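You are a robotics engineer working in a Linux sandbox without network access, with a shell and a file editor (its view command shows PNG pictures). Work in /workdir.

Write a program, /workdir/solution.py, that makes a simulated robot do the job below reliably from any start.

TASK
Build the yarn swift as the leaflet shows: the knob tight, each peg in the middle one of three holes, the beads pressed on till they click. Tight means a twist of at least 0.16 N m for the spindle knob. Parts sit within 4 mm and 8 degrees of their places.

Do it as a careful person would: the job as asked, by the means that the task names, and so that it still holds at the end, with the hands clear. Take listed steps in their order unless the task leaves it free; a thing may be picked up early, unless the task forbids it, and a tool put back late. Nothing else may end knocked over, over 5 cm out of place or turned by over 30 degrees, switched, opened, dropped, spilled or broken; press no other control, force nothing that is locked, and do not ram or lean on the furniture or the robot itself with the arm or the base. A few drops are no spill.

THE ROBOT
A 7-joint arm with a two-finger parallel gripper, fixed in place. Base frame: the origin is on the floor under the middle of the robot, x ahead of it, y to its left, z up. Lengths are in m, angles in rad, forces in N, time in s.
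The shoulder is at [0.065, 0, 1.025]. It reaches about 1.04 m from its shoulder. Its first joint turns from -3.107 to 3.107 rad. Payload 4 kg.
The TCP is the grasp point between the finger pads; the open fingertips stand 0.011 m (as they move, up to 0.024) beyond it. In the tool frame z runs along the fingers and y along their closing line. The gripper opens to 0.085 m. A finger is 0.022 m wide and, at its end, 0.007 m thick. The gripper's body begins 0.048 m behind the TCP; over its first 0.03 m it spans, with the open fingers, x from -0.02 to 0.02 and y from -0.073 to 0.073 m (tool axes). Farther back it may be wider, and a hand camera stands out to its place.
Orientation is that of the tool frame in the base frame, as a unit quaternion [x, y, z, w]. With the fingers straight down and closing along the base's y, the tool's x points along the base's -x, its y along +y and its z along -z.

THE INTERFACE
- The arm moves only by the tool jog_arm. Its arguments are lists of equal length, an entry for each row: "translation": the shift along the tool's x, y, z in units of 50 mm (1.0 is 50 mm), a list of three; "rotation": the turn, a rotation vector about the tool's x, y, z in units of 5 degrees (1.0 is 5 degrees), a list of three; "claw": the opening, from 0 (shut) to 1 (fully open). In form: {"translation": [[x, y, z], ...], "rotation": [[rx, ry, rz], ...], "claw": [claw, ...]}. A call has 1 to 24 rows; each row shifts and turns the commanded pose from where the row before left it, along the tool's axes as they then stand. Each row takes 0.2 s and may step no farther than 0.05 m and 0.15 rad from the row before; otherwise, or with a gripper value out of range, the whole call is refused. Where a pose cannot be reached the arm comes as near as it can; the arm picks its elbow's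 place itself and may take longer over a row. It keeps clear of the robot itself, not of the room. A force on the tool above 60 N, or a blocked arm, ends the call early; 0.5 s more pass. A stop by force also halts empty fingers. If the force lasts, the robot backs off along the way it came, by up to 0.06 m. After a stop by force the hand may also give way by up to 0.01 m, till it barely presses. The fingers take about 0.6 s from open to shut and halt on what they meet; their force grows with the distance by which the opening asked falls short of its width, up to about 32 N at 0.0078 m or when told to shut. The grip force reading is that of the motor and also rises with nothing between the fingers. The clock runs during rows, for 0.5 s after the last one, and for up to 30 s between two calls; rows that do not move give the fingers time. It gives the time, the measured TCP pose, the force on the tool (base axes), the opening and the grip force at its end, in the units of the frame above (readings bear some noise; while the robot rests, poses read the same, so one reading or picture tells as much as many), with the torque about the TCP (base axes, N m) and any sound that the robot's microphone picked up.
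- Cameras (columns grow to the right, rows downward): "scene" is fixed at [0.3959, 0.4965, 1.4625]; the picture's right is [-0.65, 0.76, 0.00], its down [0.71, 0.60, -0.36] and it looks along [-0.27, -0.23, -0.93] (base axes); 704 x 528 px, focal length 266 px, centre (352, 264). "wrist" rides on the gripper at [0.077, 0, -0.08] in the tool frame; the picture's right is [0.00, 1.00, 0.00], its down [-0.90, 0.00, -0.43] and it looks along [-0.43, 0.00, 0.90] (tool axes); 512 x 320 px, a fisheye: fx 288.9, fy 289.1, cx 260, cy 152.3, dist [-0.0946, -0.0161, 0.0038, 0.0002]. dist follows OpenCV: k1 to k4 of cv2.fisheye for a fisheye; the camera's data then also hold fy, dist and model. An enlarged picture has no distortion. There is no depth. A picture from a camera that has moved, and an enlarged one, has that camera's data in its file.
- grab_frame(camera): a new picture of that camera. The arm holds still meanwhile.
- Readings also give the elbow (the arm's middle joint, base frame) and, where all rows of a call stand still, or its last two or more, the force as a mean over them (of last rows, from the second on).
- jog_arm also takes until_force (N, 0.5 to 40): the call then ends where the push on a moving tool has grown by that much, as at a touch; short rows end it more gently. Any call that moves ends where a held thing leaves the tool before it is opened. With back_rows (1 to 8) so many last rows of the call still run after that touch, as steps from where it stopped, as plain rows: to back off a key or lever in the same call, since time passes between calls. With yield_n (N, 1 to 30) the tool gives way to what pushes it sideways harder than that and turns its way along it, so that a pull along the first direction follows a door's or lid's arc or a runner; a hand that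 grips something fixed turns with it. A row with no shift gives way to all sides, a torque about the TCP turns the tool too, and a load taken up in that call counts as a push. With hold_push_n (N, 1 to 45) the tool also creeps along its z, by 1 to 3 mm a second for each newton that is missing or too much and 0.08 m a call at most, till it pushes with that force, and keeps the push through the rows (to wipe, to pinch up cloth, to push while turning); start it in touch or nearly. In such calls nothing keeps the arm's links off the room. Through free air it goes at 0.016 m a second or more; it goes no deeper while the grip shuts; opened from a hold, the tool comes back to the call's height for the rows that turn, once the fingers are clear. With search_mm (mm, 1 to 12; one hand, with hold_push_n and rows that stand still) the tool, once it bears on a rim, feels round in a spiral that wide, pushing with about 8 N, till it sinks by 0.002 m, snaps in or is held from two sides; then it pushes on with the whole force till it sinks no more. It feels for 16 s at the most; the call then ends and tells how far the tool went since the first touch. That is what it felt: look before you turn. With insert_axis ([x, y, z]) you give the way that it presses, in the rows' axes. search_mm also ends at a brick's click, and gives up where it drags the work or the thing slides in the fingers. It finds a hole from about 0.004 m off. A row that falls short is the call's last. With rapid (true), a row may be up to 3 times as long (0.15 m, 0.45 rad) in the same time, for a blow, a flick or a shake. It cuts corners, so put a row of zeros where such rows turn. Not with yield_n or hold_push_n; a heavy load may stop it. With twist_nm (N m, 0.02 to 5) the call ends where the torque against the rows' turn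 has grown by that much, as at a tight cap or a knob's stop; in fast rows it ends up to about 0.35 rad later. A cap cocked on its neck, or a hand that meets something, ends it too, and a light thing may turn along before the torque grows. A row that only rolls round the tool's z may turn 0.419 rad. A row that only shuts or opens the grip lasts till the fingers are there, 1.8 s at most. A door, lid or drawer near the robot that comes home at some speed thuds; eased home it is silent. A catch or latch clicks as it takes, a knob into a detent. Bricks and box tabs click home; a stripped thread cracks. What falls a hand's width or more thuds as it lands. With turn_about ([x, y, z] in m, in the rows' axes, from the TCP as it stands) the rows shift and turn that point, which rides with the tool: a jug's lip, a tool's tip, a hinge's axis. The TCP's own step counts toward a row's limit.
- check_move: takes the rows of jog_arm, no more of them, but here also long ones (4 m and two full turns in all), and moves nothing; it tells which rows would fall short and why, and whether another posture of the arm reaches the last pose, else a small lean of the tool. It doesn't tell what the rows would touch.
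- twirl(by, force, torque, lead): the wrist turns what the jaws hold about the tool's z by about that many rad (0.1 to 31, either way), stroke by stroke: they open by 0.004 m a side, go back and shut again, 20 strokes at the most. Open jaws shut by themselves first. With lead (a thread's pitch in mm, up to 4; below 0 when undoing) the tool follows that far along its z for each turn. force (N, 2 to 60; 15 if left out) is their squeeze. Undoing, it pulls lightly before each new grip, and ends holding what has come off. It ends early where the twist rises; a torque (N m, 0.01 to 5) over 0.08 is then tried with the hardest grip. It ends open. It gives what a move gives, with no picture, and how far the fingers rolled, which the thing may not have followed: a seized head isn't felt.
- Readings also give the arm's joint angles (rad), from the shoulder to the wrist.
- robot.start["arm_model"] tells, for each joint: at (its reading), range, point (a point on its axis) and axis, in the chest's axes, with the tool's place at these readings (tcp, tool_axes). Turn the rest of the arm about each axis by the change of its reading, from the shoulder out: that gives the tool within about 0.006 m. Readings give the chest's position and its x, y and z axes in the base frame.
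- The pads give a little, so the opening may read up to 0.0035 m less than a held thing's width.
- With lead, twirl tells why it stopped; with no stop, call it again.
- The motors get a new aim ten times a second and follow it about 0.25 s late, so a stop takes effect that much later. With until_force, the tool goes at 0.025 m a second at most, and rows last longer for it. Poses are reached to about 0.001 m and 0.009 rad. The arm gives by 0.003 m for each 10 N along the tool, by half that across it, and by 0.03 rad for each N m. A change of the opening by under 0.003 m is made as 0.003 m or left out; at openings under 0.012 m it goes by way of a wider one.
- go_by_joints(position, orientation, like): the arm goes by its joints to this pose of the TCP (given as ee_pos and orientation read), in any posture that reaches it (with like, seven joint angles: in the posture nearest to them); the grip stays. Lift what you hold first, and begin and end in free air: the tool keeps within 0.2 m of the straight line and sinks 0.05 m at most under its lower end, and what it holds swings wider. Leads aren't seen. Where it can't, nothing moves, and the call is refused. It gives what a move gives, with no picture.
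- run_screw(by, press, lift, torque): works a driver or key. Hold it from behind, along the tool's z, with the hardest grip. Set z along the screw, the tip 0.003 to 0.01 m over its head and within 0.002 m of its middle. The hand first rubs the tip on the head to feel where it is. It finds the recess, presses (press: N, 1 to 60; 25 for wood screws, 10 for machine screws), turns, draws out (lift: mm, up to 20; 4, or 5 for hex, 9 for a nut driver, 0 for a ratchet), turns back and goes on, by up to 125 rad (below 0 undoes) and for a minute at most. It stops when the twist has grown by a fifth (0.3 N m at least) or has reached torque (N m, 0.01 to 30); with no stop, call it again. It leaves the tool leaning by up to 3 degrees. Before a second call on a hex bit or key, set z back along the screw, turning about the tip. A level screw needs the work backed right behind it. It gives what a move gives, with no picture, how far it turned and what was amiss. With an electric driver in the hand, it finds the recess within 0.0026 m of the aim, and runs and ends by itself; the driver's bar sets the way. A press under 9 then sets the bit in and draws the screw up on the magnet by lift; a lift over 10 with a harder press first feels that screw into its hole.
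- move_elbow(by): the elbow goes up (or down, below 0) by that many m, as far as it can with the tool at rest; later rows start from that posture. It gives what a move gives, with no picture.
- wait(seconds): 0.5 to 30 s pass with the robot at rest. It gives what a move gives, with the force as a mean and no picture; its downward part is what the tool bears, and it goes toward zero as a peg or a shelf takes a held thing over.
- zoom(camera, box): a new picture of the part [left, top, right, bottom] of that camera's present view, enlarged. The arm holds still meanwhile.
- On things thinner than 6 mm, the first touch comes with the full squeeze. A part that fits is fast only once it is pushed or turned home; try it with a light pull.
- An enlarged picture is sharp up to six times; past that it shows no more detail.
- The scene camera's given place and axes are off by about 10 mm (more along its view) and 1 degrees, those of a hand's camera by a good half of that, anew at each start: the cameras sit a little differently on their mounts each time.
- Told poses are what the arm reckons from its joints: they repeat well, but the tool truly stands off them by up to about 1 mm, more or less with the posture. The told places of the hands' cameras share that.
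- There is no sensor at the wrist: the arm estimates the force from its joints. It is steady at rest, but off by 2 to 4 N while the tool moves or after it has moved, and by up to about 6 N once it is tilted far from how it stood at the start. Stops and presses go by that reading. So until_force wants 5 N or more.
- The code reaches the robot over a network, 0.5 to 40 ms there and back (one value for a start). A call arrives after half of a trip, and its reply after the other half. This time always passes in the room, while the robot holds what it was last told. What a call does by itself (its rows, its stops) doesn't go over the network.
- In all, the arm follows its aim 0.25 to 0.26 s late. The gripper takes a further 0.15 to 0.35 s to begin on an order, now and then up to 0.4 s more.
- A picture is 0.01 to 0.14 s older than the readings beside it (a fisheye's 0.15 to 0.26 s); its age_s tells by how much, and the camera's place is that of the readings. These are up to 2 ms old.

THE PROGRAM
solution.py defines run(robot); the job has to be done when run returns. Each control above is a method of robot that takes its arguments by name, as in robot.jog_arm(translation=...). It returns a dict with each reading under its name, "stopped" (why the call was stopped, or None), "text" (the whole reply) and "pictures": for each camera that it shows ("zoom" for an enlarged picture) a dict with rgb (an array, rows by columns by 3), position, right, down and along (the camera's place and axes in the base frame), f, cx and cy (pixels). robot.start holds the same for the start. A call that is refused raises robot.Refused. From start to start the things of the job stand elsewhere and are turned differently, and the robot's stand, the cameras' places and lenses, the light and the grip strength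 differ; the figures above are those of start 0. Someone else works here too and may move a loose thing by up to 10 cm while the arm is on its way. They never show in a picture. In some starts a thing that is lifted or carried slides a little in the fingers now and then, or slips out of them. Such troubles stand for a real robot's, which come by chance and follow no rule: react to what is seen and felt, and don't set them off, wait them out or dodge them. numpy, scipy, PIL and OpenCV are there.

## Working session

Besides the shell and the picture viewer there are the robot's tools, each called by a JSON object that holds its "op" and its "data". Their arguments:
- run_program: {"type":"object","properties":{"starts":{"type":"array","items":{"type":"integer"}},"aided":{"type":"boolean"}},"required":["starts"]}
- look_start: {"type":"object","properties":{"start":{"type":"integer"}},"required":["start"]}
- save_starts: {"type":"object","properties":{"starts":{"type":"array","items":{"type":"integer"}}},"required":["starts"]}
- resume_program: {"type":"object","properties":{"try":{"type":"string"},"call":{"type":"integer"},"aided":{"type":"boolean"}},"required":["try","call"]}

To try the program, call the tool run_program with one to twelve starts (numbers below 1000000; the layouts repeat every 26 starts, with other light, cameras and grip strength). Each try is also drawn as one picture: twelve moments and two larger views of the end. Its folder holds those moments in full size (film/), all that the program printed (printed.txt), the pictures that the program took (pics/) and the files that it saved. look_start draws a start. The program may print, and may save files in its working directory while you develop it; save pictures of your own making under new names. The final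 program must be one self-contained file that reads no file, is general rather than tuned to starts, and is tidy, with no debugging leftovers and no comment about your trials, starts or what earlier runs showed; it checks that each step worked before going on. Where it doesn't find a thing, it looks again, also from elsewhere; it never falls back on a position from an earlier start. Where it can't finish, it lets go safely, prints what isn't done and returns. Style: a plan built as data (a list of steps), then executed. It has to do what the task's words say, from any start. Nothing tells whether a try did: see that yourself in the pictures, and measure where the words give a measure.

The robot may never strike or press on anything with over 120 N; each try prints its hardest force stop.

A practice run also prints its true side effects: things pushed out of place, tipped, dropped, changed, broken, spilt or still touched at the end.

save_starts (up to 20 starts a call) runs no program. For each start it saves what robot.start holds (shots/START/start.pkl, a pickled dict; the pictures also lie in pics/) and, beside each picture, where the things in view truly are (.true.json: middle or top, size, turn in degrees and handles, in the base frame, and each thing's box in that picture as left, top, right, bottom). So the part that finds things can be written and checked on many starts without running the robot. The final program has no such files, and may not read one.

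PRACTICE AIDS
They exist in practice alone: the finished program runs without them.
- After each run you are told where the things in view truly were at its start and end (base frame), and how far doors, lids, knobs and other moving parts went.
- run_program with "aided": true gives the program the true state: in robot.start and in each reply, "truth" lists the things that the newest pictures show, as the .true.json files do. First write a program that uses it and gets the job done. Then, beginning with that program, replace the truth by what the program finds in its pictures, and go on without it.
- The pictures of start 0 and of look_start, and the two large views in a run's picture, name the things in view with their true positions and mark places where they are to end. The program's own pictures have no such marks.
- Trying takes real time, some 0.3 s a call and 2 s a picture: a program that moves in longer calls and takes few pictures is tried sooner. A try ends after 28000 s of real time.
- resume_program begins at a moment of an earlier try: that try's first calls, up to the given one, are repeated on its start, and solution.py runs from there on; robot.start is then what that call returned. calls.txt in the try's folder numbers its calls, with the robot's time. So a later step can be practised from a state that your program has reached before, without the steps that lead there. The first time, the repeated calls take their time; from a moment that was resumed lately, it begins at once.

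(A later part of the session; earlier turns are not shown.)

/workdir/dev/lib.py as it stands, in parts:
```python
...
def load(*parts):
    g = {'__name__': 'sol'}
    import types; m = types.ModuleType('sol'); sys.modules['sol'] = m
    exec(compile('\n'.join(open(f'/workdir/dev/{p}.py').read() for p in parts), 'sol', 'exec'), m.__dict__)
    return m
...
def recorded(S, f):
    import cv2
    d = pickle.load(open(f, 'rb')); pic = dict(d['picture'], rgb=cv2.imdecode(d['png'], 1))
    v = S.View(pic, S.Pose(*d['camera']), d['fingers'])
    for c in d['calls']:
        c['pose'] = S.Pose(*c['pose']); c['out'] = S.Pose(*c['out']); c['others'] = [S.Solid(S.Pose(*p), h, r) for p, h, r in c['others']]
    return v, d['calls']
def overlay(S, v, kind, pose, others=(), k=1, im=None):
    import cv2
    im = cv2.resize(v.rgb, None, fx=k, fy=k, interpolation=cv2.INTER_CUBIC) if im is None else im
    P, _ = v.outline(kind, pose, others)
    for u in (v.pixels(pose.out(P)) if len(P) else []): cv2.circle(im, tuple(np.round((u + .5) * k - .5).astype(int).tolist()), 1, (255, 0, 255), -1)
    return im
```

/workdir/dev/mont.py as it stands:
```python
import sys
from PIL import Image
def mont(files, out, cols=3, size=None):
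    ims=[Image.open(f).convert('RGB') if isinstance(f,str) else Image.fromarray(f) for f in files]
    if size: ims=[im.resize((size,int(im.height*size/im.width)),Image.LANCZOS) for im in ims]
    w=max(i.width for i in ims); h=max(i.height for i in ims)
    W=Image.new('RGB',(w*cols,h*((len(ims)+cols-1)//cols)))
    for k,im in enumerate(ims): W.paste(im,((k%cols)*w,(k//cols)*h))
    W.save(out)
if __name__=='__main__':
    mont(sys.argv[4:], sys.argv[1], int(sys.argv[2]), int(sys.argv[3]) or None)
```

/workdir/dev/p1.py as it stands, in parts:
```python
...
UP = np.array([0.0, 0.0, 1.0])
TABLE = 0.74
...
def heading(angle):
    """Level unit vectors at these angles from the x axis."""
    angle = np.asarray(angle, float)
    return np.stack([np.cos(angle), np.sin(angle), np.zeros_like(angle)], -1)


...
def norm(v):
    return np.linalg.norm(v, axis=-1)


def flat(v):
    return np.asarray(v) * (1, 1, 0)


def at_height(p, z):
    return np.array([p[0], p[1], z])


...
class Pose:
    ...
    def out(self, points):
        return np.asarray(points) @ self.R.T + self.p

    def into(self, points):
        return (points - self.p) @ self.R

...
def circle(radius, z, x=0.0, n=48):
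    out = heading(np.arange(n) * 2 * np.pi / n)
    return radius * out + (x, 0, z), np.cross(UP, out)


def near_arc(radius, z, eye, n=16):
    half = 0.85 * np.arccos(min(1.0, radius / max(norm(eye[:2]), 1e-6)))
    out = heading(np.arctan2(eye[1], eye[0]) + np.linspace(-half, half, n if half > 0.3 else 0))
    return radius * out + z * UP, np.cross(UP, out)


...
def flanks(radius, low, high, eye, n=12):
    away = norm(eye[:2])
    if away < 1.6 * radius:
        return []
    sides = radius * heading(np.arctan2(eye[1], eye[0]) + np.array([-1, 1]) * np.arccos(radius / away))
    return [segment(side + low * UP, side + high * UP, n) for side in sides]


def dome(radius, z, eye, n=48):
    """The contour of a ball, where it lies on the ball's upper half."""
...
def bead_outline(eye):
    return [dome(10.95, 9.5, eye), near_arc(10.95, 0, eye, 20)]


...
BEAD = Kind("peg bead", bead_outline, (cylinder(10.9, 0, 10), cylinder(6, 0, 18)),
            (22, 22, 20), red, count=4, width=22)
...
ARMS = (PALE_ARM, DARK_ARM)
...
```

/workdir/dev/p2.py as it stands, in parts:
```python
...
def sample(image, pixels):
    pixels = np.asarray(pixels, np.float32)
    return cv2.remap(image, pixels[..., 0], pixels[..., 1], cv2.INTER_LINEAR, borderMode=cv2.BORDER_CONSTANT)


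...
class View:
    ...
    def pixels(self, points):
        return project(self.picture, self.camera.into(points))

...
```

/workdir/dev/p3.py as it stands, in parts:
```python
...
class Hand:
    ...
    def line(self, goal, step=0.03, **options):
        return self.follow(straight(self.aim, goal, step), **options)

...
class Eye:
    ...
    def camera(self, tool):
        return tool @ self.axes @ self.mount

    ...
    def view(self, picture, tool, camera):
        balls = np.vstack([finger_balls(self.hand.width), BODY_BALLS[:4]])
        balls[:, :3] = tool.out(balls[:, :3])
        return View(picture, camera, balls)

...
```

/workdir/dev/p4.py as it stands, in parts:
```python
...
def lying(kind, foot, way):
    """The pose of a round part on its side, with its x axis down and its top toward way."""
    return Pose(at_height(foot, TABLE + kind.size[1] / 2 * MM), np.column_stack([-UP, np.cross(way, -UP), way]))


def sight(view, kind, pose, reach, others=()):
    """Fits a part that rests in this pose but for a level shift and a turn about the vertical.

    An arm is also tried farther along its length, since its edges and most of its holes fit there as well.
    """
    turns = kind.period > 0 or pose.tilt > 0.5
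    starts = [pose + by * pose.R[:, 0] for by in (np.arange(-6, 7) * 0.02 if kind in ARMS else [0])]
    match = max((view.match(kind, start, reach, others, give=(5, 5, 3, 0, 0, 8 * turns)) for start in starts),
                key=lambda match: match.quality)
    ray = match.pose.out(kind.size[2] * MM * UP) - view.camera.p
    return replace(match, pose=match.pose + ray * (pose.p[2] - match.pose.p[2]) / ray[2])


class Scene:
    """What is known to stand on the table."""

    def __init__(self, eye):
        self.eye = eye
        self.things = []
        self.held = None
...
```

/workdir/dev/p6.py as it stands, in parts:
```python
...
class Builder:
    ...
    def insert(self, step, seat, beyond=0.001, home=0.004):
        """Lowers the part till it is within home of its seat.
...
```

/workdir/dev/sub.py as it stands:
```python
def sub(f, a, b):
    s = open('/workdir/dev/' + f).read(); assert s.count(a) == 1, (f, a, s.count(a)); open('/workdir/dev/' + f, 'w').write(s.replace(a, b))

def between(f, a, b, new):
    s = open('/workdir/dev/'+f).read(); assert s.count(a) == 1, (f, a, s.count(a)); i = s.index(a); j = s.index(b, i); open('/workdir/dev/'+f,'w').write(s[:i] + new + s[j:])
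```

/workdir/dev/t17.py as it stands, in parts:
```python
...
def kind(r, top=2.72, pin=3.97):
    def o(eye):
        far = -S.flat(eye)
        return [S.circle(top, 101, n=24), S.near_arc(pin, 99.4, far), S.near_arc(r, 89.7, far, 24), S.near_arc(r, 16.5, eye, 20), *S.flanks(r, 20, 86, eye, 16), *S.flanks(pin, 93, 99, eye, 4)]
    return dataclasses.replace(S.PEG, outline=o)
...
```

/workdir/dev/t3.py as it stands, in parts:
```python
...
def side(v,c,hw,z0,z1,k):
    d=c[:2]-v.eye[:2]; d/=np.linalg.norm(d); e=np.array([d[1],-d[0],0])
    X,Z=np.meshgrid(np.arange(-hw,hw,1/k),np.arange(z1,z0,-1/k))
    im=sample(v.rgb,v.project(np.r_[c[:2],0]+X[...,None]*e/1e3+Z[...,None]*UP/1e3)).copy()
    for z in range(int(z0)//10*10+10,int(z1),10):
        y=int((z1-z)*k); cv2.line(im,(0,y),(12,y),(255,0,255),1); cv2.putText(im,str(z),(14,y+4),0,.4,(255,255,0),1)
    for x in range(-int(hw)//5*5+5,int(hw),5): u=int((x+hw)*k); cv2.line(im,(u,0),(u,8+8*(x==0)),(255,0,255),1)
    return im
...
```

```bash
cd /workdir; cat > tmp/ed.py <<'E'
import sys; sys.path.insert(0,'/workdir/dev')
from sub import *
sub('p1.py', '''    return [dome(10.95, 9.5, eye), near_arc(10.95, 0, eye, 20)]''',
'''    foot = [circle(10.95, 0, n=40), circle(4.2, 0, n=12)] if eye[2] < 0 else [near_arc(10.95, 0, eye, 20)]
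    return [dome(10.95, 9.5, eye), *flanks(10.95, 0.5, 8.5, eye, 5), *foot]''')
between('p4.py', 'def sight(view', '    ray = match.pose.out', '''def sight(view, kind, pose, reach, others=()):
    """Fits a part that rests in about this pose on the table.

    An arm is also tried farther along its length, since its edges and most of its holes fit there as well,
    and a bead that doesn't fit well upright is tried on its side.
    """
    def fit(start):
        turns = kind.period > 0 or start.tilt > 0.5
        return view.match(kind, start, reach, others, give=(5, 5, 3, 0, 0, 8 * turns)), start

    def best(fits):
        return max(fits, key=lambda fit: fit[0].quality - 0.08 * (fit[1].tilt > 0.5))

    match, pose = best(fit(pose + by * pose.R[:, 0]) for by in (np.arange(-6, 7) * 0.02 if kind in ARMS else [0]))
    if kind is BEAD and match.quality < 0.8:
        middle = at_height(match.pose.out(0.01 * UP), TABLE)
        starts = [Pose(middle)] + [lying(kind, middle - 0.01 * way, way) for way in heading(np.arange(20) * np.pi / 10)]
        match, pose = best([(match, pose), *map(fit, starts)])
''')
E
python3 tmp/ed.py; cat > dev/t20.py <<'E'
import sys; sys.path.insert(0,'/workdir/dev')
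from lib import *
import glob, re, time, cv2
S = load('p1','p2','p3','p4','p5')
rows=[]; ims=[]
for d in sorted(glob.glob('/workdir/runs/041_start*')+glob.glob('/workdir/runs/045_start*')):
    L=open(d+'/log.txt').read()
    for no in sorted(set(int(x) for x in re.findall(r'v(\d+) peg bead q', L))):
        v,calls=recorded(S,d+'/v%03d.pkl'%no)
        cs=[c for c in calls if 'bead' in c['kind'] and tuple(c['give'][:3])==(5,5,3) and c['pose'].p[2]<.75]
        if not cs: continue
        c=cs[0]; t=time.time()
        up=v.match(S.BEAD,c['pose'],c['reach'],c['others'],c['give'])
        mid=S.at_height(up.pose.p,S.TABLE)
        ly=max((v.match(S.BEAD,S.lying(S.BEAD,mid-.01*w,w),c['reach'],c['others'],(5,5,3,0,0,8)) for w in S.heading(np.arange(20)*np.pi/10)),key=lambda m:m.quality)
        m=S.sight(v,S.BEAD,c['pose'],c['reach'],c['others'])
        rows.append((c['q'],up.quality,ly.quality))
        if up.quality<.8 or ly.quality>up.quality-.05:
            print(d[-11:],no,'old %.2f up %.2f lying %.2f'%(c['q'],up.quality,ly.quality),'->','LYING' if m.pose.tilt>.5 else 'up',m.pose.p*1000,'%.0f'%(np.arctan2(m.pose.R[1,2],m.pose.R[0,2])/S.DEG),'%.1fs'%(time.time()-t))
            f='/workdir/tmp/b%d.jpg'%len(ims); cv2.imwrite(f,overlay(S,v,S.BEAD,m.pose,c['others'])[...,::-1]); ims.append(f)
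rows=np.array(rows); print(len(rows)); print(np.percentile(rows,[0,5,25,50,75,95,100],axis=0))
print(' '.join(ims),file=open('/workdir/tmp/ims.txt','w'))
E
python3 dev/t20.py
```

```text
041_start11 165 old 0.32 up 0.26 lying 0.45 -> up [489.91 655.18 740.  ] 0 2.4s
041_start12 64 old 0.74 up 0.75 lying 0.62 -> up [303.63 448.62 740.  ] 0 1.8s
/041_start2 12 old 1.00 up 0.84 lying 0.94 -> up [448.4  530.74 740.  ] 0 0.6s
/041_start8 15 old 1.00 up 0.96 lying 0.92 -> up [-64.38 654.29 740.  ] 0 0.6s
/041_start8 34 old 1.00 up 0.95 lying 0.91 -> up [-62.67 647.59 740.  ] 0 0.6s
045_start12 24 old 0.48 up 0.53 lying 0.63 -> LYING [299.99 446.09 751.  ] 34 1.6s
/045_start3 13 old 0.97 up 0.85 lying 0.82 -> up [436.13 550.87 740.  ] 0 0.7s
/045_start5 141 old 0.48 up 0.46 lying 0.76 -> LYING [123.04 531.31 751.  ] -165 1.6s
/045_start5 142 old 0.47 up 0.59 lying 0.57 -> up [113.18 528.44 740.  ] 0 1.7s
/045_start5 151 old 0.38 up 0.54 lying 0.77 -> LYING [123.01 531.36 751.  ] -166 1.7s
/045_start5 168 old 0.48 up 0.28 lying 0.59 -> LYING [122.89 530.26 751.  ] -167 1.5s
/045_start5 169 old 0.63 up 0.58 lying 0.61 -> up [113.65 528.34 740.  ] 0 1.5s
/045_start5 170 old 0.39 up 0.48 lying 0.51 -> up [112.83 528.5  740.  ] 0 1.8s
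/045_start5 171 old 0.66 up 0.31 lying 0.69 -> up [113.67 528.91 740.  ] 0 1.6s
/045_start5 172 old 0.32 up 0.46 lying 0.58 -> LYING [122.78 531.2  751.  ] -166 1.8s
/045_start5 173 old 0.66 up 0.64 lying 0.75 -> up [113.57 528.69 740.  ] 0 1.4s
/045_start5 174 old 0.39 up 0.42 lying 0.55 -> LYING [122.78 531.16 751.  ] -166 1.7s
/045_start5 175 old 0.66 up 0.56 lying 0.71 -> LYING [123.32 530.83 751.  ] -166 1.5s
/045_start5 176 old 0.40 up 0.45 lying 0.58 -> LYING [123.   531.26 751.  ] -167 1.7s
/045_start6 22 old 0.63 up 0.69 lying 0.60 -> up [369.63 469.1  740.  ] 0 1.9s
250
[[0.32 0.26 0.45]
 [0.65 0.61 0.55]
 [0.93 0.89 0.58]
 [0.98 0.92 0.62]
 [1.   0.95 0.69]
 [1.   0.98 0.8 ]
 [1.   1.   0.94]]
```

```bash
cd /workdir; python3 dev/mont.py tmp/m.jpg 5 320 $(cat tmp/ims.txt)
```

```text
(no output)
```

View /workdir/tmp/m.jpg

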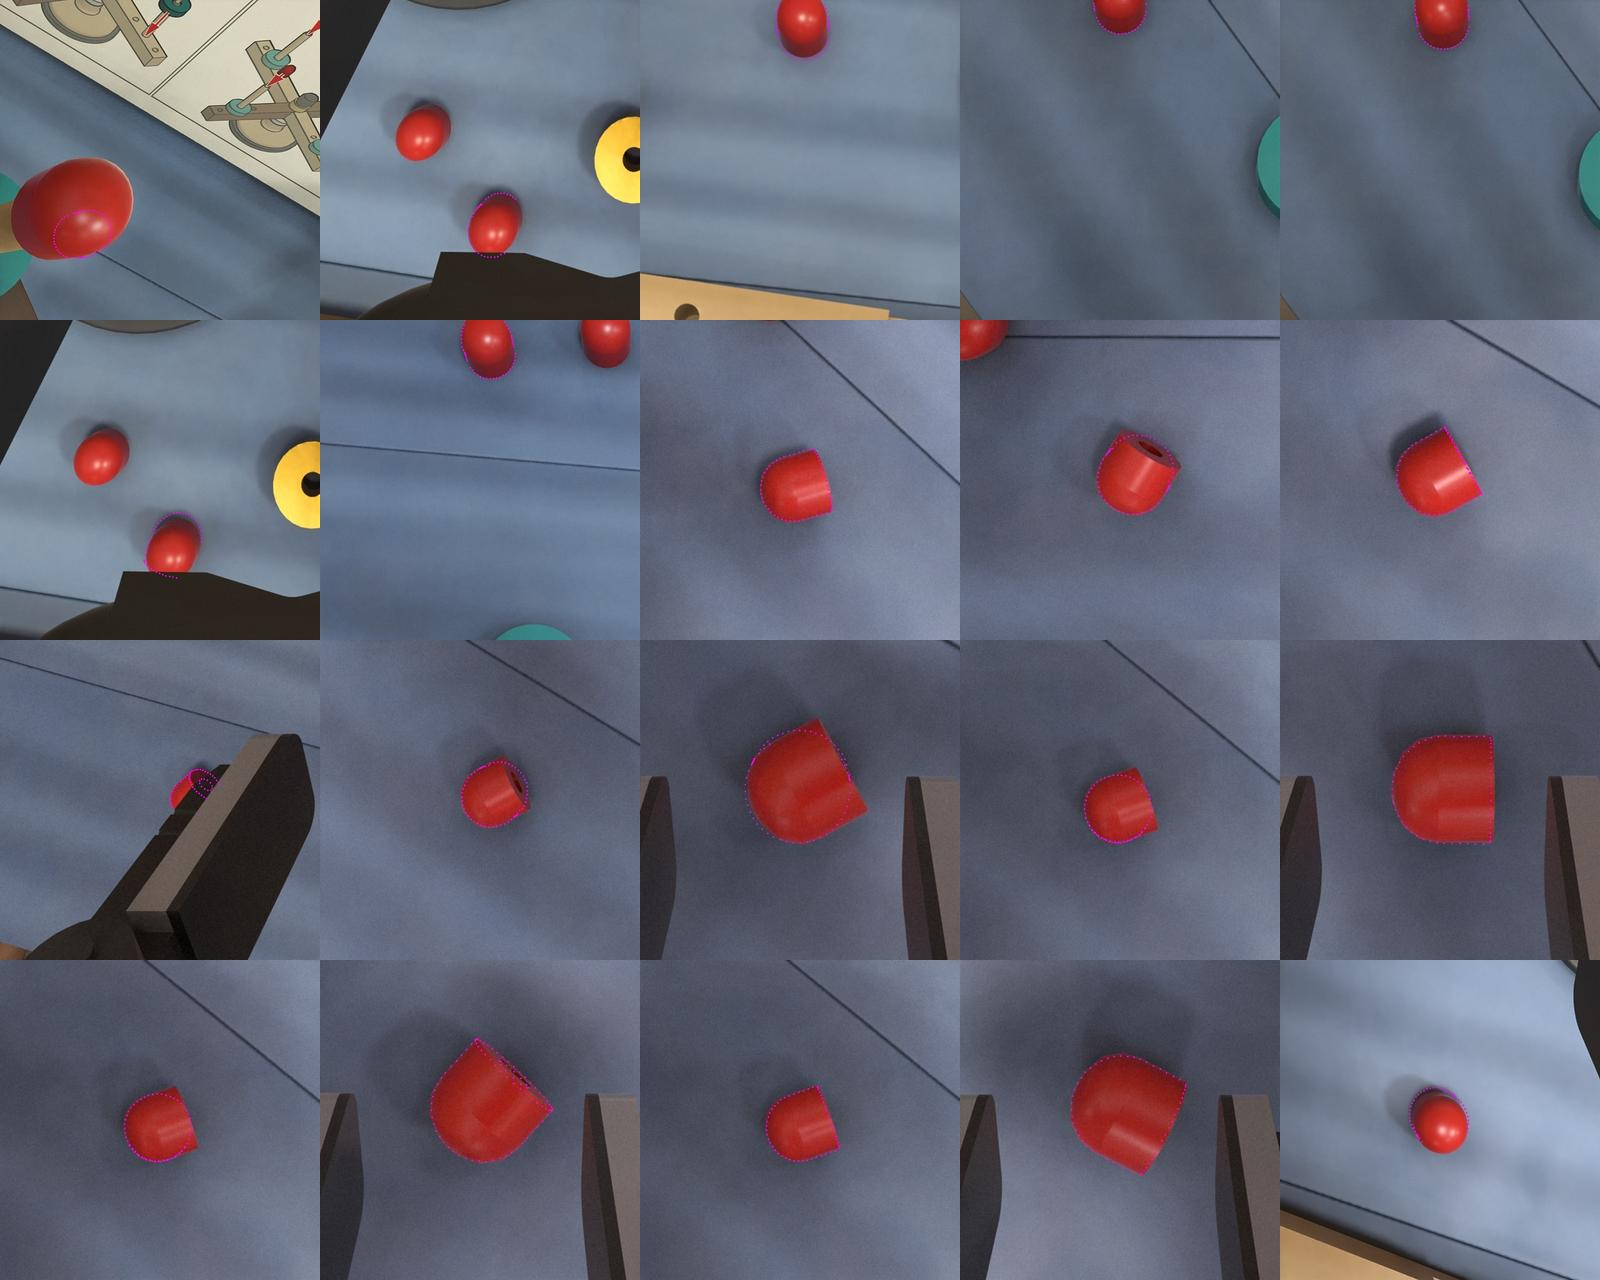

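```bash
cd /workdir; cat > dev/t21.py <<'E'
import sys; sys.path.insert(0,'/workdir/dev')
from lib import *
import cv2
S = load('p1','p2','p3','p4','p5')
ims=[]
for no in (172,176,170):
    v,calls=recorded(S,'/workdir/runs/045_start5/v%03d.pkl'%no)
    w=S.heading(-166*S.DEG)
    m=v.match(S.BEAD,S.lying(S.BEAD,np.array([.1228,.5312,0]),w),.004,(),(5,5,0,0,0,8))
    # silhouette in the plane through the axis facing the camera
    p=m.pose; e=p.into(v.camera.p); print(no,m.quality,p.p*1000,e*1000)
    side=np.cross(e*(1,1,0),S.UP); side/=S.norm(side)
    zs,ys=np.meshgrid(np.arange(-3,24,.04),np.arange(-14,14,.04))
    pts=p.out((zs[...,None]*S.UP+ys[...,None]*side)*1e-3)
    im=S.sample(v.rgb,v.pixels(pts))
    red=(im[...,0].astype(float)/(im[...,2]+1.0))
    thr=1.5
    mask=red>thr
    print(' z range',zs[mask].min(),zs[mask].max())
    for z in (1,4,8,10,11,12,13,14,15,16,17,18,19,19.5,20):
        col=mask[:,int(round((z+3)/.04))]
        if col.any(): print('  z',z,'r %.2f'%(col.sum()*.02),end='')
    print()
    im=np.ascontiguousarray(im)
    for z in range(0,24,5): cv2.line(im,(int((z+3)/.04),0),(int((z+3)/.04),700),(0,255,0),1)
    ims.append(im)
cv2.imwrite('/workdir/tmp/m.jpg',np.hstack(ims)[...,::-1])
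E
python3 dev/t21.py; grep -h -A8 '"peg bead"' shots/0/pics/*true.json 2>/dev/null | head -30
```

```text
172 0.5454545454545454 [123.37 531.72 751.  ] [-182.72  -36.72    3.07]
 z range -0.3199999999999976 21.120000000000022
  z 1 r 10.90  z 4 r 10.96  z 8 r 11.00  z 10 r 11.00  z 11 r 10.98  z 12 r 10.86  z 13 r 10.66  z 14 r 10.44  z 15 r 10.26  z 16 r 9.76  z 17 r 8.98  z 18 r 8.18  z 19 r 7.34  z 19.5 r 6.32  z 20 r 5.08
176 0.5818181818181818 [123.41 531.73 751.  ] [-182.88  -35.27   21.35]
 z range -1.4799999999999986 20.84000000000002
  z 1 r 10.88  z 4 r 10.92  z 8 r 10.94  z 10 r 10.94  z 11 r 10.94  z 12 r 10.82  z 13 r 10.60  z 14 r 10.40  z 15 r 10.22  z 16 r 9.54  z 17 r 8.82  z 18 r 8.06  z 19 r 6.94  z 19.5 r 5.84  z 20 r 4.60
170 0.5287356321839081 [122.93 531.27 751.  ] [-182.95  -28.47  -12.57]
 z range -0.6399999999999979 20.600000000000023
  z 1 r 10.92  z 4 r 10.98  z 8 r 10.98  z 10 r 10.98  z 11 r 10.92  z 12 r 10.74  z 13 r 10.52  z 14 r 10.34  z 15 r 10.00  z 16 r 9.24  z 17 r 8.46  z 18 r 7.68  z 19 r 6.10  z 19.5 r 4.92  z 20 r 3.52
{"time_s": 0.0, "things": [{"name": "swift base", "centre": [0.361, 0.499, 0.794], "size": [0.15, 0.15, 0.108], "yaw": 44.0, "tilt": 0, "foot_top_z": [0.74, 0.848], "box": [338, 332, 398, 396]}, {"name": "ball bearing", "centre": [0.427, 0.255, 0.745], "size": [0.04, 0.04, 0.011], "yaw": 151.0, "tilt": 0, "foot_top_z": [0.74, 0.751], "box": [274, 311, 290, 326]}, {"name": "thrust washer", "centre": [0.475, 0.172, 0.744], "size": [0.05, 0.05, 0.009], "yaw": 26.0, "tilt": 0, "foot_top_z": [0.74, 0.749], "box": [239, 303, 258, 322]}, {"name": "brass collar", "centre": [0.431, 0.381, 0.746], "size": [0.036, 0.036, 0.012], "yaw": -102.0, "tilt": 0, "foot_top_z": [0.74, 0.752], "box": [307, 345, 322, 360]}, {"name": "pale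 arm", "centre": [0.242, 0.42, 0.751], "size": [0.4, 0.03, 0.022], "yaw": -42.0, "tilt": 0, "foot_top_z": [0.74, 0.762], "box": [298, 291, 449, 321]}, {"name": "dark arm", "centre": [0.168, 0.381, 0.751], "size": [0.4, 0.03, 0.022], "yaw": -42.0, "tilt": 0, "foot_top_z": [0.74, 0.762], "box": [307, 263, 452, 293]}, {"name": "yarn peg", "centre": [0.571, 0.198, 0.795], "size": [0.014, 0.014, 0.101], "yaw": 159.0, "tilt": 0, "foot_top_z": [0.745, 0.846], "box": [205, 340, 226, 349]}, {"name": "yarn rest disc", "centre": [0.28, 0.619, 0.745], "size": [0.048, 0.048, 0.01], "yaw": 57.0, "tilt": 0, "foot_top_z": [0.74, 0.75], "box": [415, 360, 436, 381]}, {"name": "yarn peg", "centre": [0.589, 0.245, 0.795], "size": [0.014, 0.014, 0.101], "yaw": 159.0, "tilt": 0, "foot_top_z": [0.745, 0.846], "box": [211, 360, 232, 367]}, {"name": "yarn rest disc", "centre": [0.183, 0.705, 0.745], "size": [0.048, 0.048, 0.01], "yaw": -26.0, "tilt": 0, "foot_top_z": [0.74, 0.75], "box": [466, 352, 488, 373]}, {"name": "yarn peg", "centre": [0.618, 0.18, 0.795], "size": [0.014, 0.014, 0.101], "yaw": 159.0, "tilt": 0, "foot_top_z": [0.745, 0.846], "box": [183, 350, 207, 359]}, {"name": "yarn rest disc", "centre": [0.233, 0.546, 0.745], "size": [0.048, 0.048, 0.01], "yaw": 42.0, "tilt": 0, "foot_top_z": [0.74, 0.75], "box": [403, 325, 423, 345]}, {"name": "yarn peg", "centre": [0.636, 0.227, 0.795], "size": [0.014, 0.014, 0.101], "yaw": 159.0, "tilt": 0, "foot_top_z": [0.745, 0.846], "box": [189, 371, 213, 378]}, {"name": "yarn rest disc", "centre": [0.074, 0.616, 0.745], "size": [0.048, 0.048, 0.01], "yaw": -55.0, "tilt": 0, "foot_top_z": [0.74, 0.75], "box": [459, 298, 479, 316]}, {"name": "spindle knob", "centre": [0.485, 0.331, 0.749], "size": [0.034, 0.034, 0.018], "yaw": -41.0, "tilt": 0, "foot_top_z":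 [0.74, 0.758], "box": [278, 348, 292, 362]}, {"name": "peg bead", "centre": [0.154, 0.608, 0.75], "size": [0.022, 0.022, 0.02], "yaw": 49.0, "tilt": 0, "foot_top_z": [0.74, 0.76], "box": [445, 323, 455, 332]}]}
--
{"time_s": 0.0, "things": [{"name": "swift base", "centre": [0.361, 0.499, 0.794], "size": [0.15, 0.15, 0.108], "yaw": 44.0, "tilt": 0, "foot_top_z": [0.74, 0.848], "box": [283, 238, 354, 305]}, {"name": "ball bearing", "centre": [0.427, 0.255, 0.745], "size": [0.04, 0.04, 0.011], "yaw": 151.0, "tilt": 0, "foot_top_z": [0.74, 0.751], "box": [200, 276, 219, 291]}, {"name": "thrust washer", "centre": [0.475, 0.172, 0.744], "size": [0.05, 0.05, 0.009], "yaw": 26.0, "tilt": 0, "foot_top_z": [0.74, 0.749], "box": [169, 283, 191, 300]}, {"name": "brass collar", "centre": [0.431, 0.381, 0.746], "size": [0.036, 0.036, 0.012], "yaw": -102.0, "tilt": 0, "foot_top_z": [0.74, 0.752], "box": [256, 280, 272, 292]}, {"name": "pale arm", "centre": [0.242, 0.42, 0.751], "size": [0.4, 0.03, 0.022], "yaw": -42.0, "tilt": 0, "foot_top_z": [0.74, 0.762], "box": [210, 147, 374, 282]}, {"name": "dark arm", "centre": [0.168, 0.381, 0.751], "size": [0.4, 0.03, 0.022], "yaw": -42.0, "tilt": 0, "foot_top_z": [0.74, 0.762], "box": [189, 104, 359, 260]}, {"name": "yarn peg", "centre": [0.571, 0.198, 0.795], "size": [0.014, 0.014, 0.101], "yaw": 159.0, "tilt": 0, "foot_top_z": [0.745, 0.846], "box": [186, 314, 202, 341]}, {"name": "yarn rest disc", "centre": [0.28, 0.619, 0.745], "size": [0.048, 0.048, 0.01], "yaw": 57.0, "tilt": 0, "foot_top_z": [0.74, 0.75]}, {"name": "yarn peg", "centre": [0.589, 0.245, 0.795], "size": [0.014, 0.014, 0.101], "yaw": 159.0, "tilt": 0, "foot_top_z": [0.745, 0.846], "box": [207, 319, 217, 335]}, {"name": "yarn rest disc", "centre": [0.183, 0.705, 0.745], "size":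 [0.048, 0.048, 0.01], "yaw": -26.0, "tilt": 0, "foot_top_z": [0.74, 0.75], "box": [413, 181, 434, 204]}, {"name": "yarn peg", "centre": [0.618, 0.18, 0.795], "size": [0.014, 0.014, 0.101], "yaw": 159.0, "tilt": 0, "foot_top_z": [0.745, 0.846], "box": [183, 321, 196, 345]}, {"name": "yarn rest disc", "centre": [0.233, 0.546, 0.745], "size": [0.048, 0.048, 0.01], "yaw": 42.0, "tilt": 0, "foot_top_z": [0.74, 0.75], "box": [337, 208, 361, 231]}, {"name": "yarn peg", "centre": [0.636, 0.227, 0.795], "size": [0.014, 0.014, 0.101], "yaw": 159.0, "tilt": 0, "foot_top_z": [0.745, 0.846]}, {"name": "yarn rest disc", "centre": [0.074, 0.616, 0.745], "size": [0.048, 0.048, 0.01], "yaw": -55.0, "tilt": 0, "foot_top_z": [0.74, 0.75], "box": [387, 129, 412, 156]}, {"name": "spindle knob", "centre": [0.485, 0.331, 0.749], "size": [0.034, 0.034, 0.018], "yaw": -41.0, "tilt": 0, "foot_top_z": [0.74, 0.758], "box": [236, 294, 250, 305]}, {"name": "peg bead", "centre": [0.154, 0.608, 0.75], "size": [0.022, 0.022, 0.02], "yaw": 49.0, "tilt": 0, "foot_top_z": [0.74, 0.76], "box": [380, 176, 394, 191]}]}
```

View /workdir/tmp/m.jpg

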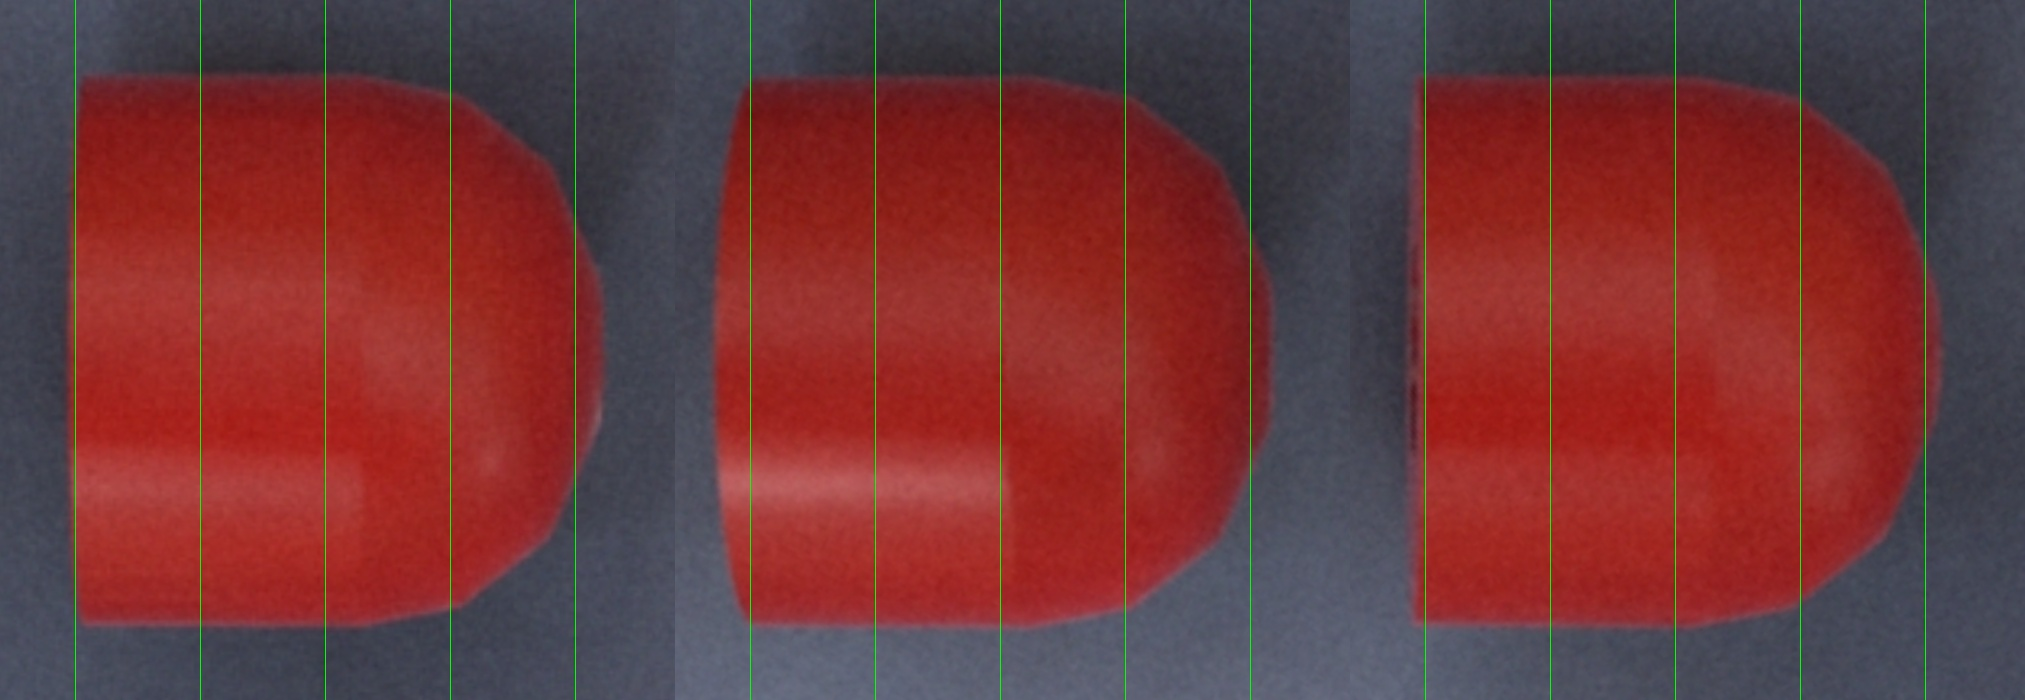

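```bash
cd /workdir; cat > tmp/ed.py <<'E'
import sys; sys.path.insert(0,'/workdir/dev')
from sub import *
between('p1.py', 'def dome(', 'def ring_outline', '''def contour(profile, eye, n=30):
    """The contour of a round, bulging body, from its (radius, height) pairs from the foot up."""
    corners = [(*profile[0], 0.0)]
    for (r0, z0), (r1, z1) in zip(profile, profile[1:]):
        facing = (r0 + (r1 - r0) / (z1 - z0) * (eye[2] - z0)) / max(norm(eye[:2]), 1e-6)
        if facing < 1:
            corners += [(r, z, np.arccos(max(facing, -1))) for r, z in [(r0, z0), (r1, z1)][:1 + (facing > -1)]]
        if abs(facing) >= 1:
            break
    r, z, angle = np.transpose(corners)
    along = np.append(0, np.cumsum(np.hypot(np.hypot(np.diff(r), np.diff(z)), r[1:] * np.diff(angle))))

    def side(way, ahead):
        r, z, angle = (np.interp((np.arange(n) + 0.5) / n * along[-1] + ahead, along, c) for c in np.transpose(corners))
        return r[:, None] * heading(np.arctan2(eye[1], eye[0]) + way * angle) + z[:, None] * UP

    return [(side(way, 0), side(way, 0.5) - side(way, -0.5)) for way in (-1, 1)]


''')
between('p1.py', 'def bead_outline', 'def rack_outline', '''def bead_outline(eye):
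    underside = [circle(10.95, 0, n=24), circle(4.2, 0, n=12)] if eye[2] < 0 else []
    return contour([(10.95, 0), (10.95, 11), (10.15, 15.1), (7.6, 18.6), (2.8, 20.6)], eye) + underside


''')
E
python3 tmp/ed.py; sed -i 's/r, z) in \[(r0/r, z) in [(r0/' dev/p1.py; python3 dev/t20.py;  python3 dev/mont.py tmp/m.jpg 5 320 $(cat tmp/ims.txt)
```

```text
041_start11 165 old 0.32 up 0.22 lying 0.47 -> up [488.33 656.4  740.  ] 0 2.5s
041_start12 64 old 0.74 up 0.78 lying 0.60 -> up [303.98 449.06 740.  ] 0 1.9s
/041_start2 19 old 0.93 up 0.42 lying 0.52 -> up [142.07 561.89 740.  ] 0 1.5s
/041_start4 15 old 0.76 up 0.77 lying 0.53 -> up [ 74.72 649.66 740.  ] 0 1.6s
/041_start8 15 old 1.00 up 0.96 lying 0.93 -> up [-64.38 654.27 740.  ] 0 0.6s
045_start12 24 old 0.48 up 0.63 lying 0.50 -> up [305.38 450.93 740.  ] 0 1.8s
045_start12 167 old 1.00 up 0.09 lying 0.45 -> LYING [304.18 449.31 751.  ] -92 2.0s
/045_start3 39 old 1.00 up 1.00 lying 1.00 -> up [480.97 519.97 740.  ] 0 0.6s
/045_start4 15 old 0.78 up 0.78 lying 0.55 -> up [ 74.81 649.69 740.  ] 0 1.7s
/045_start4 148 old 1.00 up 0.03 lying 0.40 -> LYING [238.12 622.38 751.  ] 161 2.5s
/045_start5 141 old 0.48 up 0.45 lying 0.98 -> LYING [123.67 531.1  751.  ] -166 1.7s
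/045_start5 142 old 0.47 up 0.48 lying 0.73 -> LYING [123.5  531.13 751.  ] -166 1.9s
/045_start5 151 old 0.38 up 0.57 lying 0.84 -> LYING [123.33 531.46 751.  ] -166 1.8s
/045_start5 168 old 0.48 up 0.38 lying 0.67 -> LYING [123.61 530.71 751.  ] -167 1.6s
/045_start5 169 old 0.63 up 0.50 lying 0.76 -> LYING [123.66 531.2  751.  ] -166 1.6s
/045_start5 170 old 0.39 up 0.38 lying 0.66 -> LYING [123.48 531.46 751.  ] -166 2.0s
/045_start5 171 old 0.66 up 0.58 lying 0.92 -> LYING [123.45 531.25 751.  ] -166 1.7s
/045_start5 172 old 0.32 up 0.57 lying 0.82 -> LYING [123.13 531.7  751.  ] -166 1.9s
/045_start5 173 old 0.66 up 0.38 lying 0.93 -> LYING [123.32 531.03 751.  ] -166 1.7s
/045_start5 174 old 0.39 up 0.38 lying 0.70 -> LYING [123.39 531.36 751.  ] -166 1.8s
/045_start5 175 old 0.66 up 0.57 lying 0.95 -> LYING [123.67 531.22 751.  ] -166 1.6s
/045_start5 176 old 0.40 up 0.30 lying 0.87 -> LYING [123.32 531.73 751.  ] -166 1.9s
/045_start6 22 old 0.63 up 0.70 lying 0.56 -> up [369.61 469.16 740.  ] 0 2.1s
/045_start6 156 old 1.00 up 0.00 lying 0.50 -> LYING [275.05 665.18 751.  ] -150 2.5s
250
[[0.32 0.   0.33]
 [0.65 0.53 0.36]
 [0.93 0.92 0.45]
 [0.98 0.95 0.57]
 [1.   0.98 0.67]
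 [1.   1.   0.82]
 [1.   1.   1.  ]]
```

```bash
cd /workdir; cat > tmp/ed.py <<'E'
import sys; sys.path.insert(0,'/workdir/dev')
from sub import *
between('p1.py', 'def contour(', 'def ring_outline', '''def contour(profile, eye, n=30):
    """The contour of a round, bulging body, from its (radius, height) pairs from the foot up."""
    r, z = np.transpose(profile)
    cone = r[:-1] + np.diff(r) / np.diff(z) * (eye[2] - z[:-1])
    facing = np.clip(cone / max(norm(eye[:2]), 1e-6), -1, 1)
    halves = [np.pi * (eye[2] < z[0]), *np.arccos(facing), np.pi * (eye[2] > z[-1])]    # that face the eye, face by face
    corners = r.repeat(2), z.repeat(2), np.repeat(halves, 2)[1:-1]
    lengths = np.abs(np.diff(corners[2])) * corners[0][1:]
    lengths[1::2] = np.hypot(np.diff(r), np.diff(z)) * (np.abs(facing) < 1)
    along = np.append(0, np.cumsum(lengths))

    def side(way, ahead):
        r, z, angle = (np.interp((np.arange(n) + 0.5 + ahead) / n * along[-1], along, c) for c in corners)
        return r[:, None] * heading(np.arctan2(eye[1], eye[0]) + way * angle) + z[:, None] * UP

    return [(side(way, 0), side(way, 0.4) - side(way, -0.4)) for way in (-1, 1)]


''')
sub('p1.py', "[circle(10.95, 0, n=24), circle(4.2, 0, n=12)]", "[near_arc(10.95, 0, eye, 12), circle(4.2, 0, n=12)]")
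E
python3 tmp/ed.py; python3 dev/t20.py;  python3 dev/mont.py tmp/m.jpg 5 320 $(cat tmp/ims.txt)
```

```text
041_start11 165 old 0.32 up 0.22 lying 0.37 -> up [488.54 656.06 740.  ] 0 2.4s
041_start12 64 old 0.74 up 0.78 lying 0.60 -> up [303.98 449.06 740.  ] 0 1.3s
/041_start2 19 old 0.93 up 0.42 lying 0.50 -> up [142.07 561.89 740.  ] 0 1.1s
/041_start4 15 old 0.76 up 0.77 lying 0.57 -> up [ 74.72 649.66 740.  ] 0 1.5s
/041_start8 15 old 1.00 up 0.96 lying 0.93 -> up [-64.38 654.27 740.  ] 0 0.6s
045_start12 24 old 0.48 up 0.63 lying 0.50 -> up [305.38 450.93 740.  ] 0 1.8s
/045_start3 39 old 1.00 up 1.00 lying 1.00 -> up [480.97 519.97 740.  ] 0 0.6s
/045_start4 15 old 0.78 up 0.78 lying 0.53 -> up [ 74.81 649.69 740.  ] 0 1.2s
/045_start5 141 old 0.48 up 0.45 lying 0.98 -> LYING [123.68 531.11 751.  ] -166 1.6s
/045_start5 142 old 0.47 up 0.48 lying 0.75 -> LYING [123.37 531.07 751.  ] -166 1.6s
/045_start5 151 old 0.38 up 0.55 lying 0.89 -> LYING [123.32 531.45 751.  ] -166 1.6s
/045_start5 168 old 0.48 up 0.38 lying 0.68 -> LYING [123.73 530.92 751.  ] -166 1.3s
/045_start5 169 old 0.63 up 0.50 lying 0.82 -> LYING [123.55 531.12 751.  ] -166 1.5s
/045_start5 170 old 0.39 up 0.38 lying 0.56 -> LYING [123.35 531.55 751.  ] -164 1.7s
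/045_start5 171 old 0.66 up 0.58 lying 0.93 -> LYING [123.4  531.23 751.  ] -166 1.5s
/045_start5 172 old 0.32 up 0.57 lying 0.85 -> LYING [123.14 531.59 751.  ] -166 1.7s
/045_start5 173 old 0.66 up 0.38 lying 0.90 -> LYING [123.29 531.01 751.  ] -166 1.5s
/045_start5 174 old 0.39 up 0.40 lying 0.70 -> LYING [123.29 531.18 751.  ] -166 1.7s
/045_start5 175 old 0.66 up 0.57 lying 0.90 -> LYING [123.62 531.22 751.  ] -166 1.4s
/045_start5 176 old 0.40 up 0.30 lying 0.85 -> LYING [123.3  531.71 751.  ] -166 1.6s
/045_start6 22 old 0.63 up 0.70 lying 0.53 -> up [369.61 469.16 740.  ] 0 2.0s
250
[[0.32 0.22 0.35]
 [0.65 0.57 0.39]
 [0.93 0.92 0.47]
 [0.98 0.95 0.6 ]
 [1.   0.98 0.69]
 [1.   1.   0.83]
 [1.   1.   1.  ]]
```

View /workdir/tmp/m.jpg

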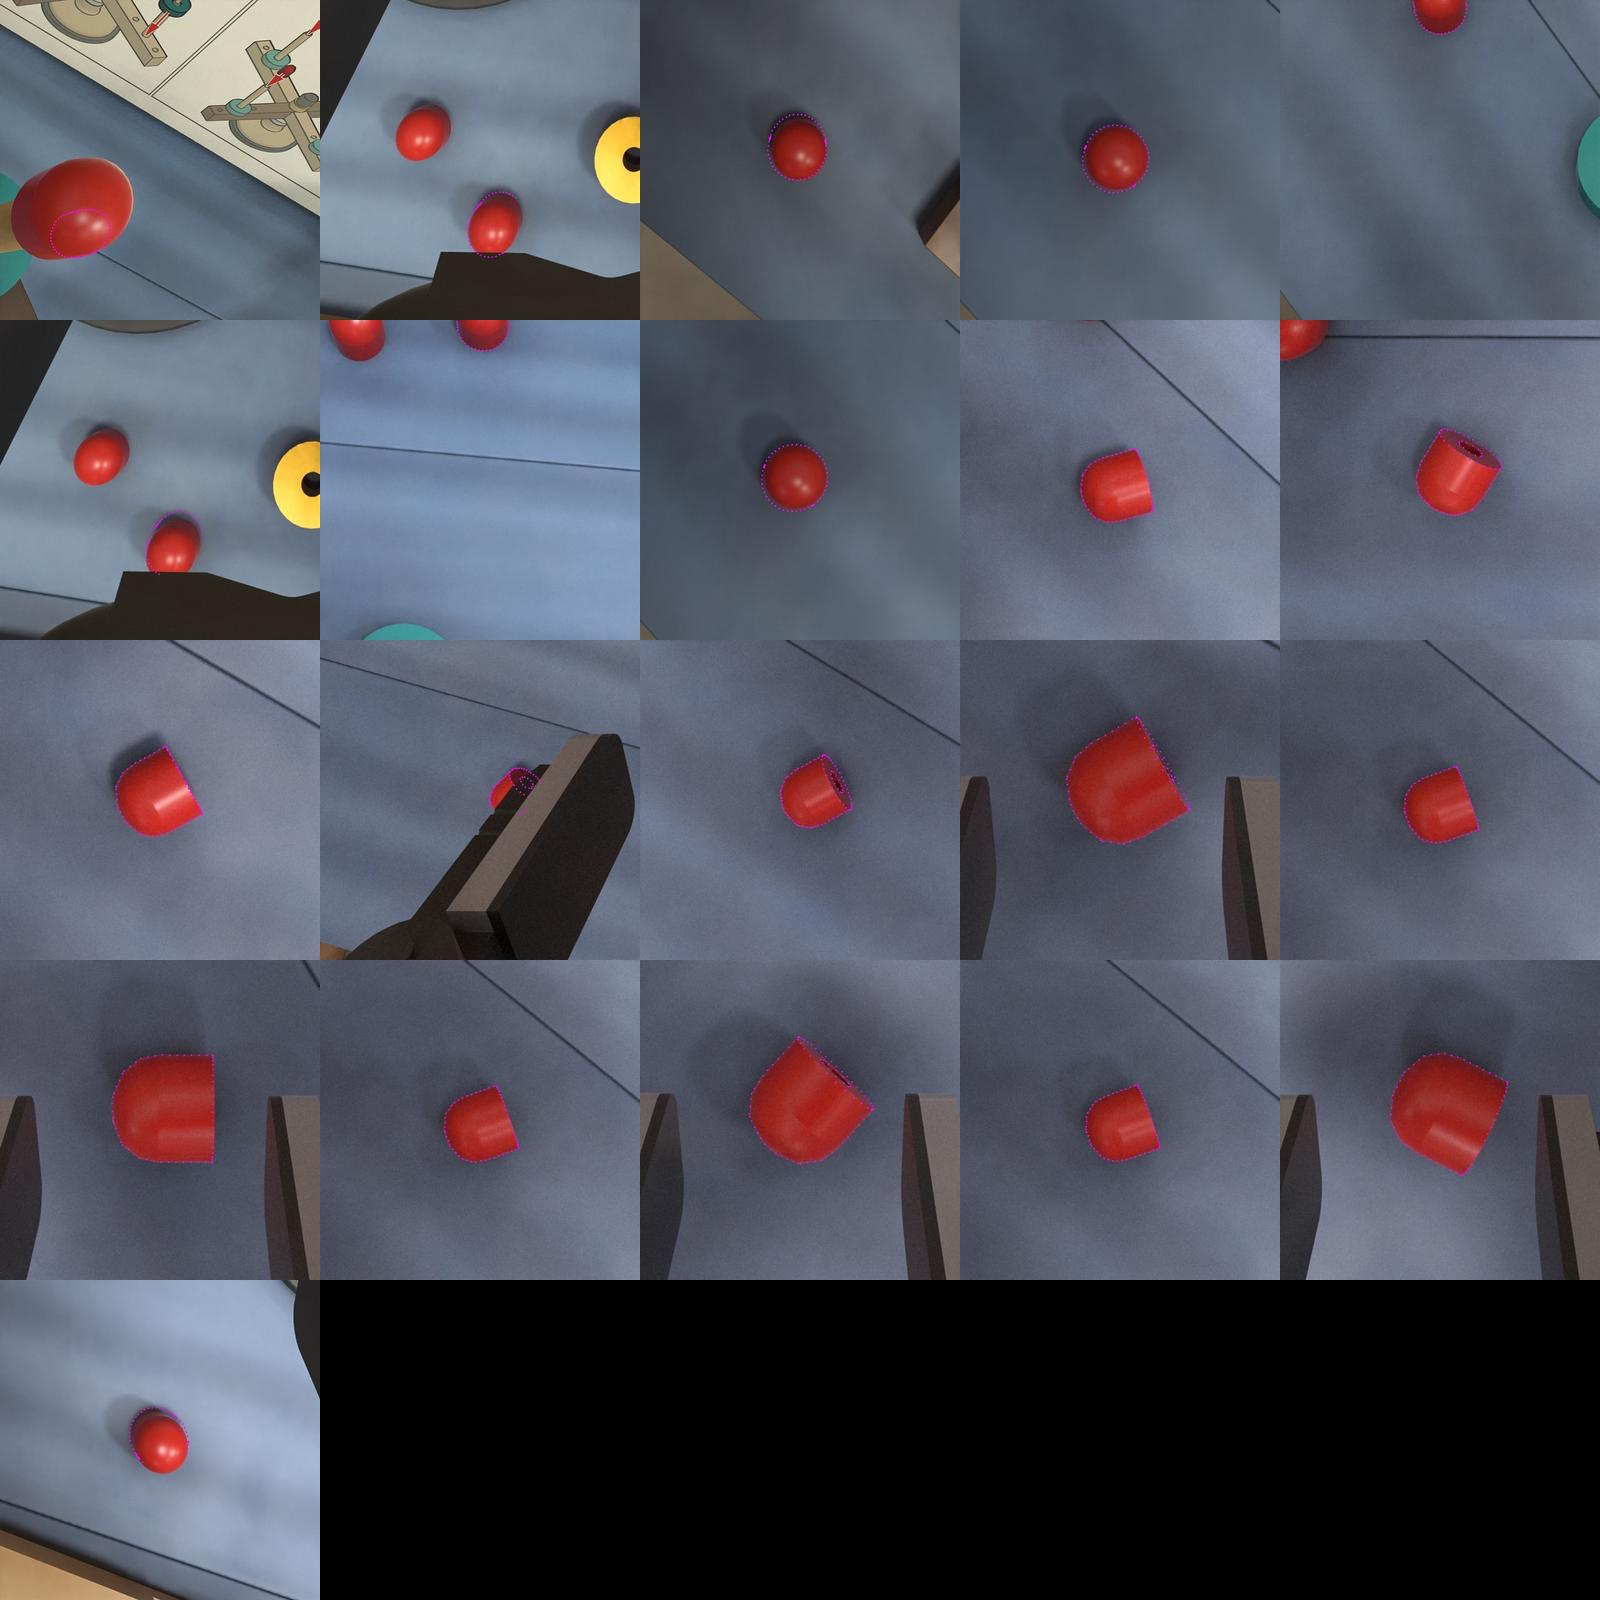

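```bash
cd /workdir; cat > dev/t22.py <<'E'
import sys; sys.path.insert(0,'/workdir/dev')
from lib import *
import glob, re, time, cv2, collections
S = load('p1','p2','p3','p4','p5')
rows=collections.defaultdict(list)
for d in sorted(glob.glob('/workdir/runs/045_start*')):
    L=open(d+'/log.txt').read()
    for no in sorted(set(int(x) for x in re.findall(r'v(\d+) peg bead q', L))):
        v,calls=recorded(S,d+'/v%03d.pkl'%no)
        for c in [c for c in calls if 'bead' in c['kind']][:1]:
            if c['q']<.5 or (d.endswith('t5') and no>=168): continue
            m=v.match(S.BEAD,c['pose'],c['reach'],c['others'],c['give'],c['yaws'],c['axes'])
            rows[tuple(np.round(c['give']).tolist()),c['reach']].append((c['q'],m.quality,m.count,S.norm(S.flat(m.pose.p-c['out'].p))*1000,(c['out'].p-c['pose'].p)[2]*1000,(m.pose.p-c['pose'].p)[2]*1000,c['out'].tilt/S.DEG,m.pose.tilt/S.DEG))
for k,r in rows.items():
    print(k,len(r),' oldq newq n dxy old_dz new_dz oldtilt newtilt'); print(np.percentile(r,[0,10,50,90,100],axis=0))
E
python3 dev/t22.py
```

```text
((5, 5, 3, 0, 0, 0), 0.016) 79  oldq newq n dxy old_dz new_dz oldtilt newtilt
[[  0.63   0.7   26.     0.07 -16.54 -23.7    0.     0.  ]
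 [  0.94   0.9   60.     0.64 -10.38 -17.42   0.     0.  ]
 [  1.     0.95  60.     3.77  -1.1   -7.99   0.     0.  ]
 [  1.     1.    60.     7.1    3.36  -3.4    0.     0.  ]
 [  1.     1.    60.     8.44   4.39   3.3    0.     0.  ]]
((5, 5, 3, 0, 0, 0), 0.014) 35  oldq newq n dxy old_dz new_dz oldtilt newtilt
[[ 0.87  0.93 60.    0.   -0.03 -0.6   0.    0.  ]
 [ 0.89  0.95 60.    0.02  0.96 -0.06  0.    0.  ]
 [ 0.93  0.98 60.    0.07  1.29  0.36  0.    0.  ]
 [ 0.99  1.   60.    0.12  1.87  0.83  0.    0.  ]
 [ 1.    1.   60.    0.17  2.1   1.17  0.    0.  ]]
((5, 2, 3, 1, 1, 0), 0.006) 31  oldq newq n dxy old_dz new_dz oldtilt newtilt
[[ 0.79  0.75 41.    0.03 -1.85 -3.68  0.13  0.03]
 [ 0.87  0.83 43.    0.08 -1.02 -2.2   0.3   0.26]
 [ 0.91  0.89 45.    0.25  0.13 -1.27  1.47  0.53]
 [ 0.96  0.96 50.    0.36  0.64 -0.68  2.92  1.6 ]
 [ 1.    1.   53.    0.4   0.9  -0.11  3.88  2.34]]
((3, 3, 5, 1, 1, 0), 0.005) 59  oldq newq n dxy old_dz new_dz oldtilt newtilt
[[  0.77   0.82  28.     0.04  -3.86 -11.13   0.     0.04]
 [  0.89   0.92  60.     0.08   0.35  -3.32   0.4    0.09]
 [  0.95   0.98  60.     0.22   1.32  -0.08   1.39   0.42]
 [  1.     1.    60.     4.91   2.69   0.67   3.34   0.82]
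 [  1.     1.    60.     6.38   4.89   1.43   6.78   1.83]]
((5, 5, 0, 0, 0, 0), 0.004) 31  oldq newq n dxy old_dz new_dz oldtilt newtilt
[[ 0.57  0.88 60.    0.    0.    0.    0.    0.  ]
 [ 0.64  0.9  60.    0.01  0.    0.    0.    0.  ]
 [ 0.7   0.97 60.    0.05  0.    0.    0.    0.  ]
 [ 0.85  1.   60.    0.11  0.    0.    0.    0.  ]
 [ 0.91  1.   60.    0.13  0.    0.    0.    0.  ]]
```

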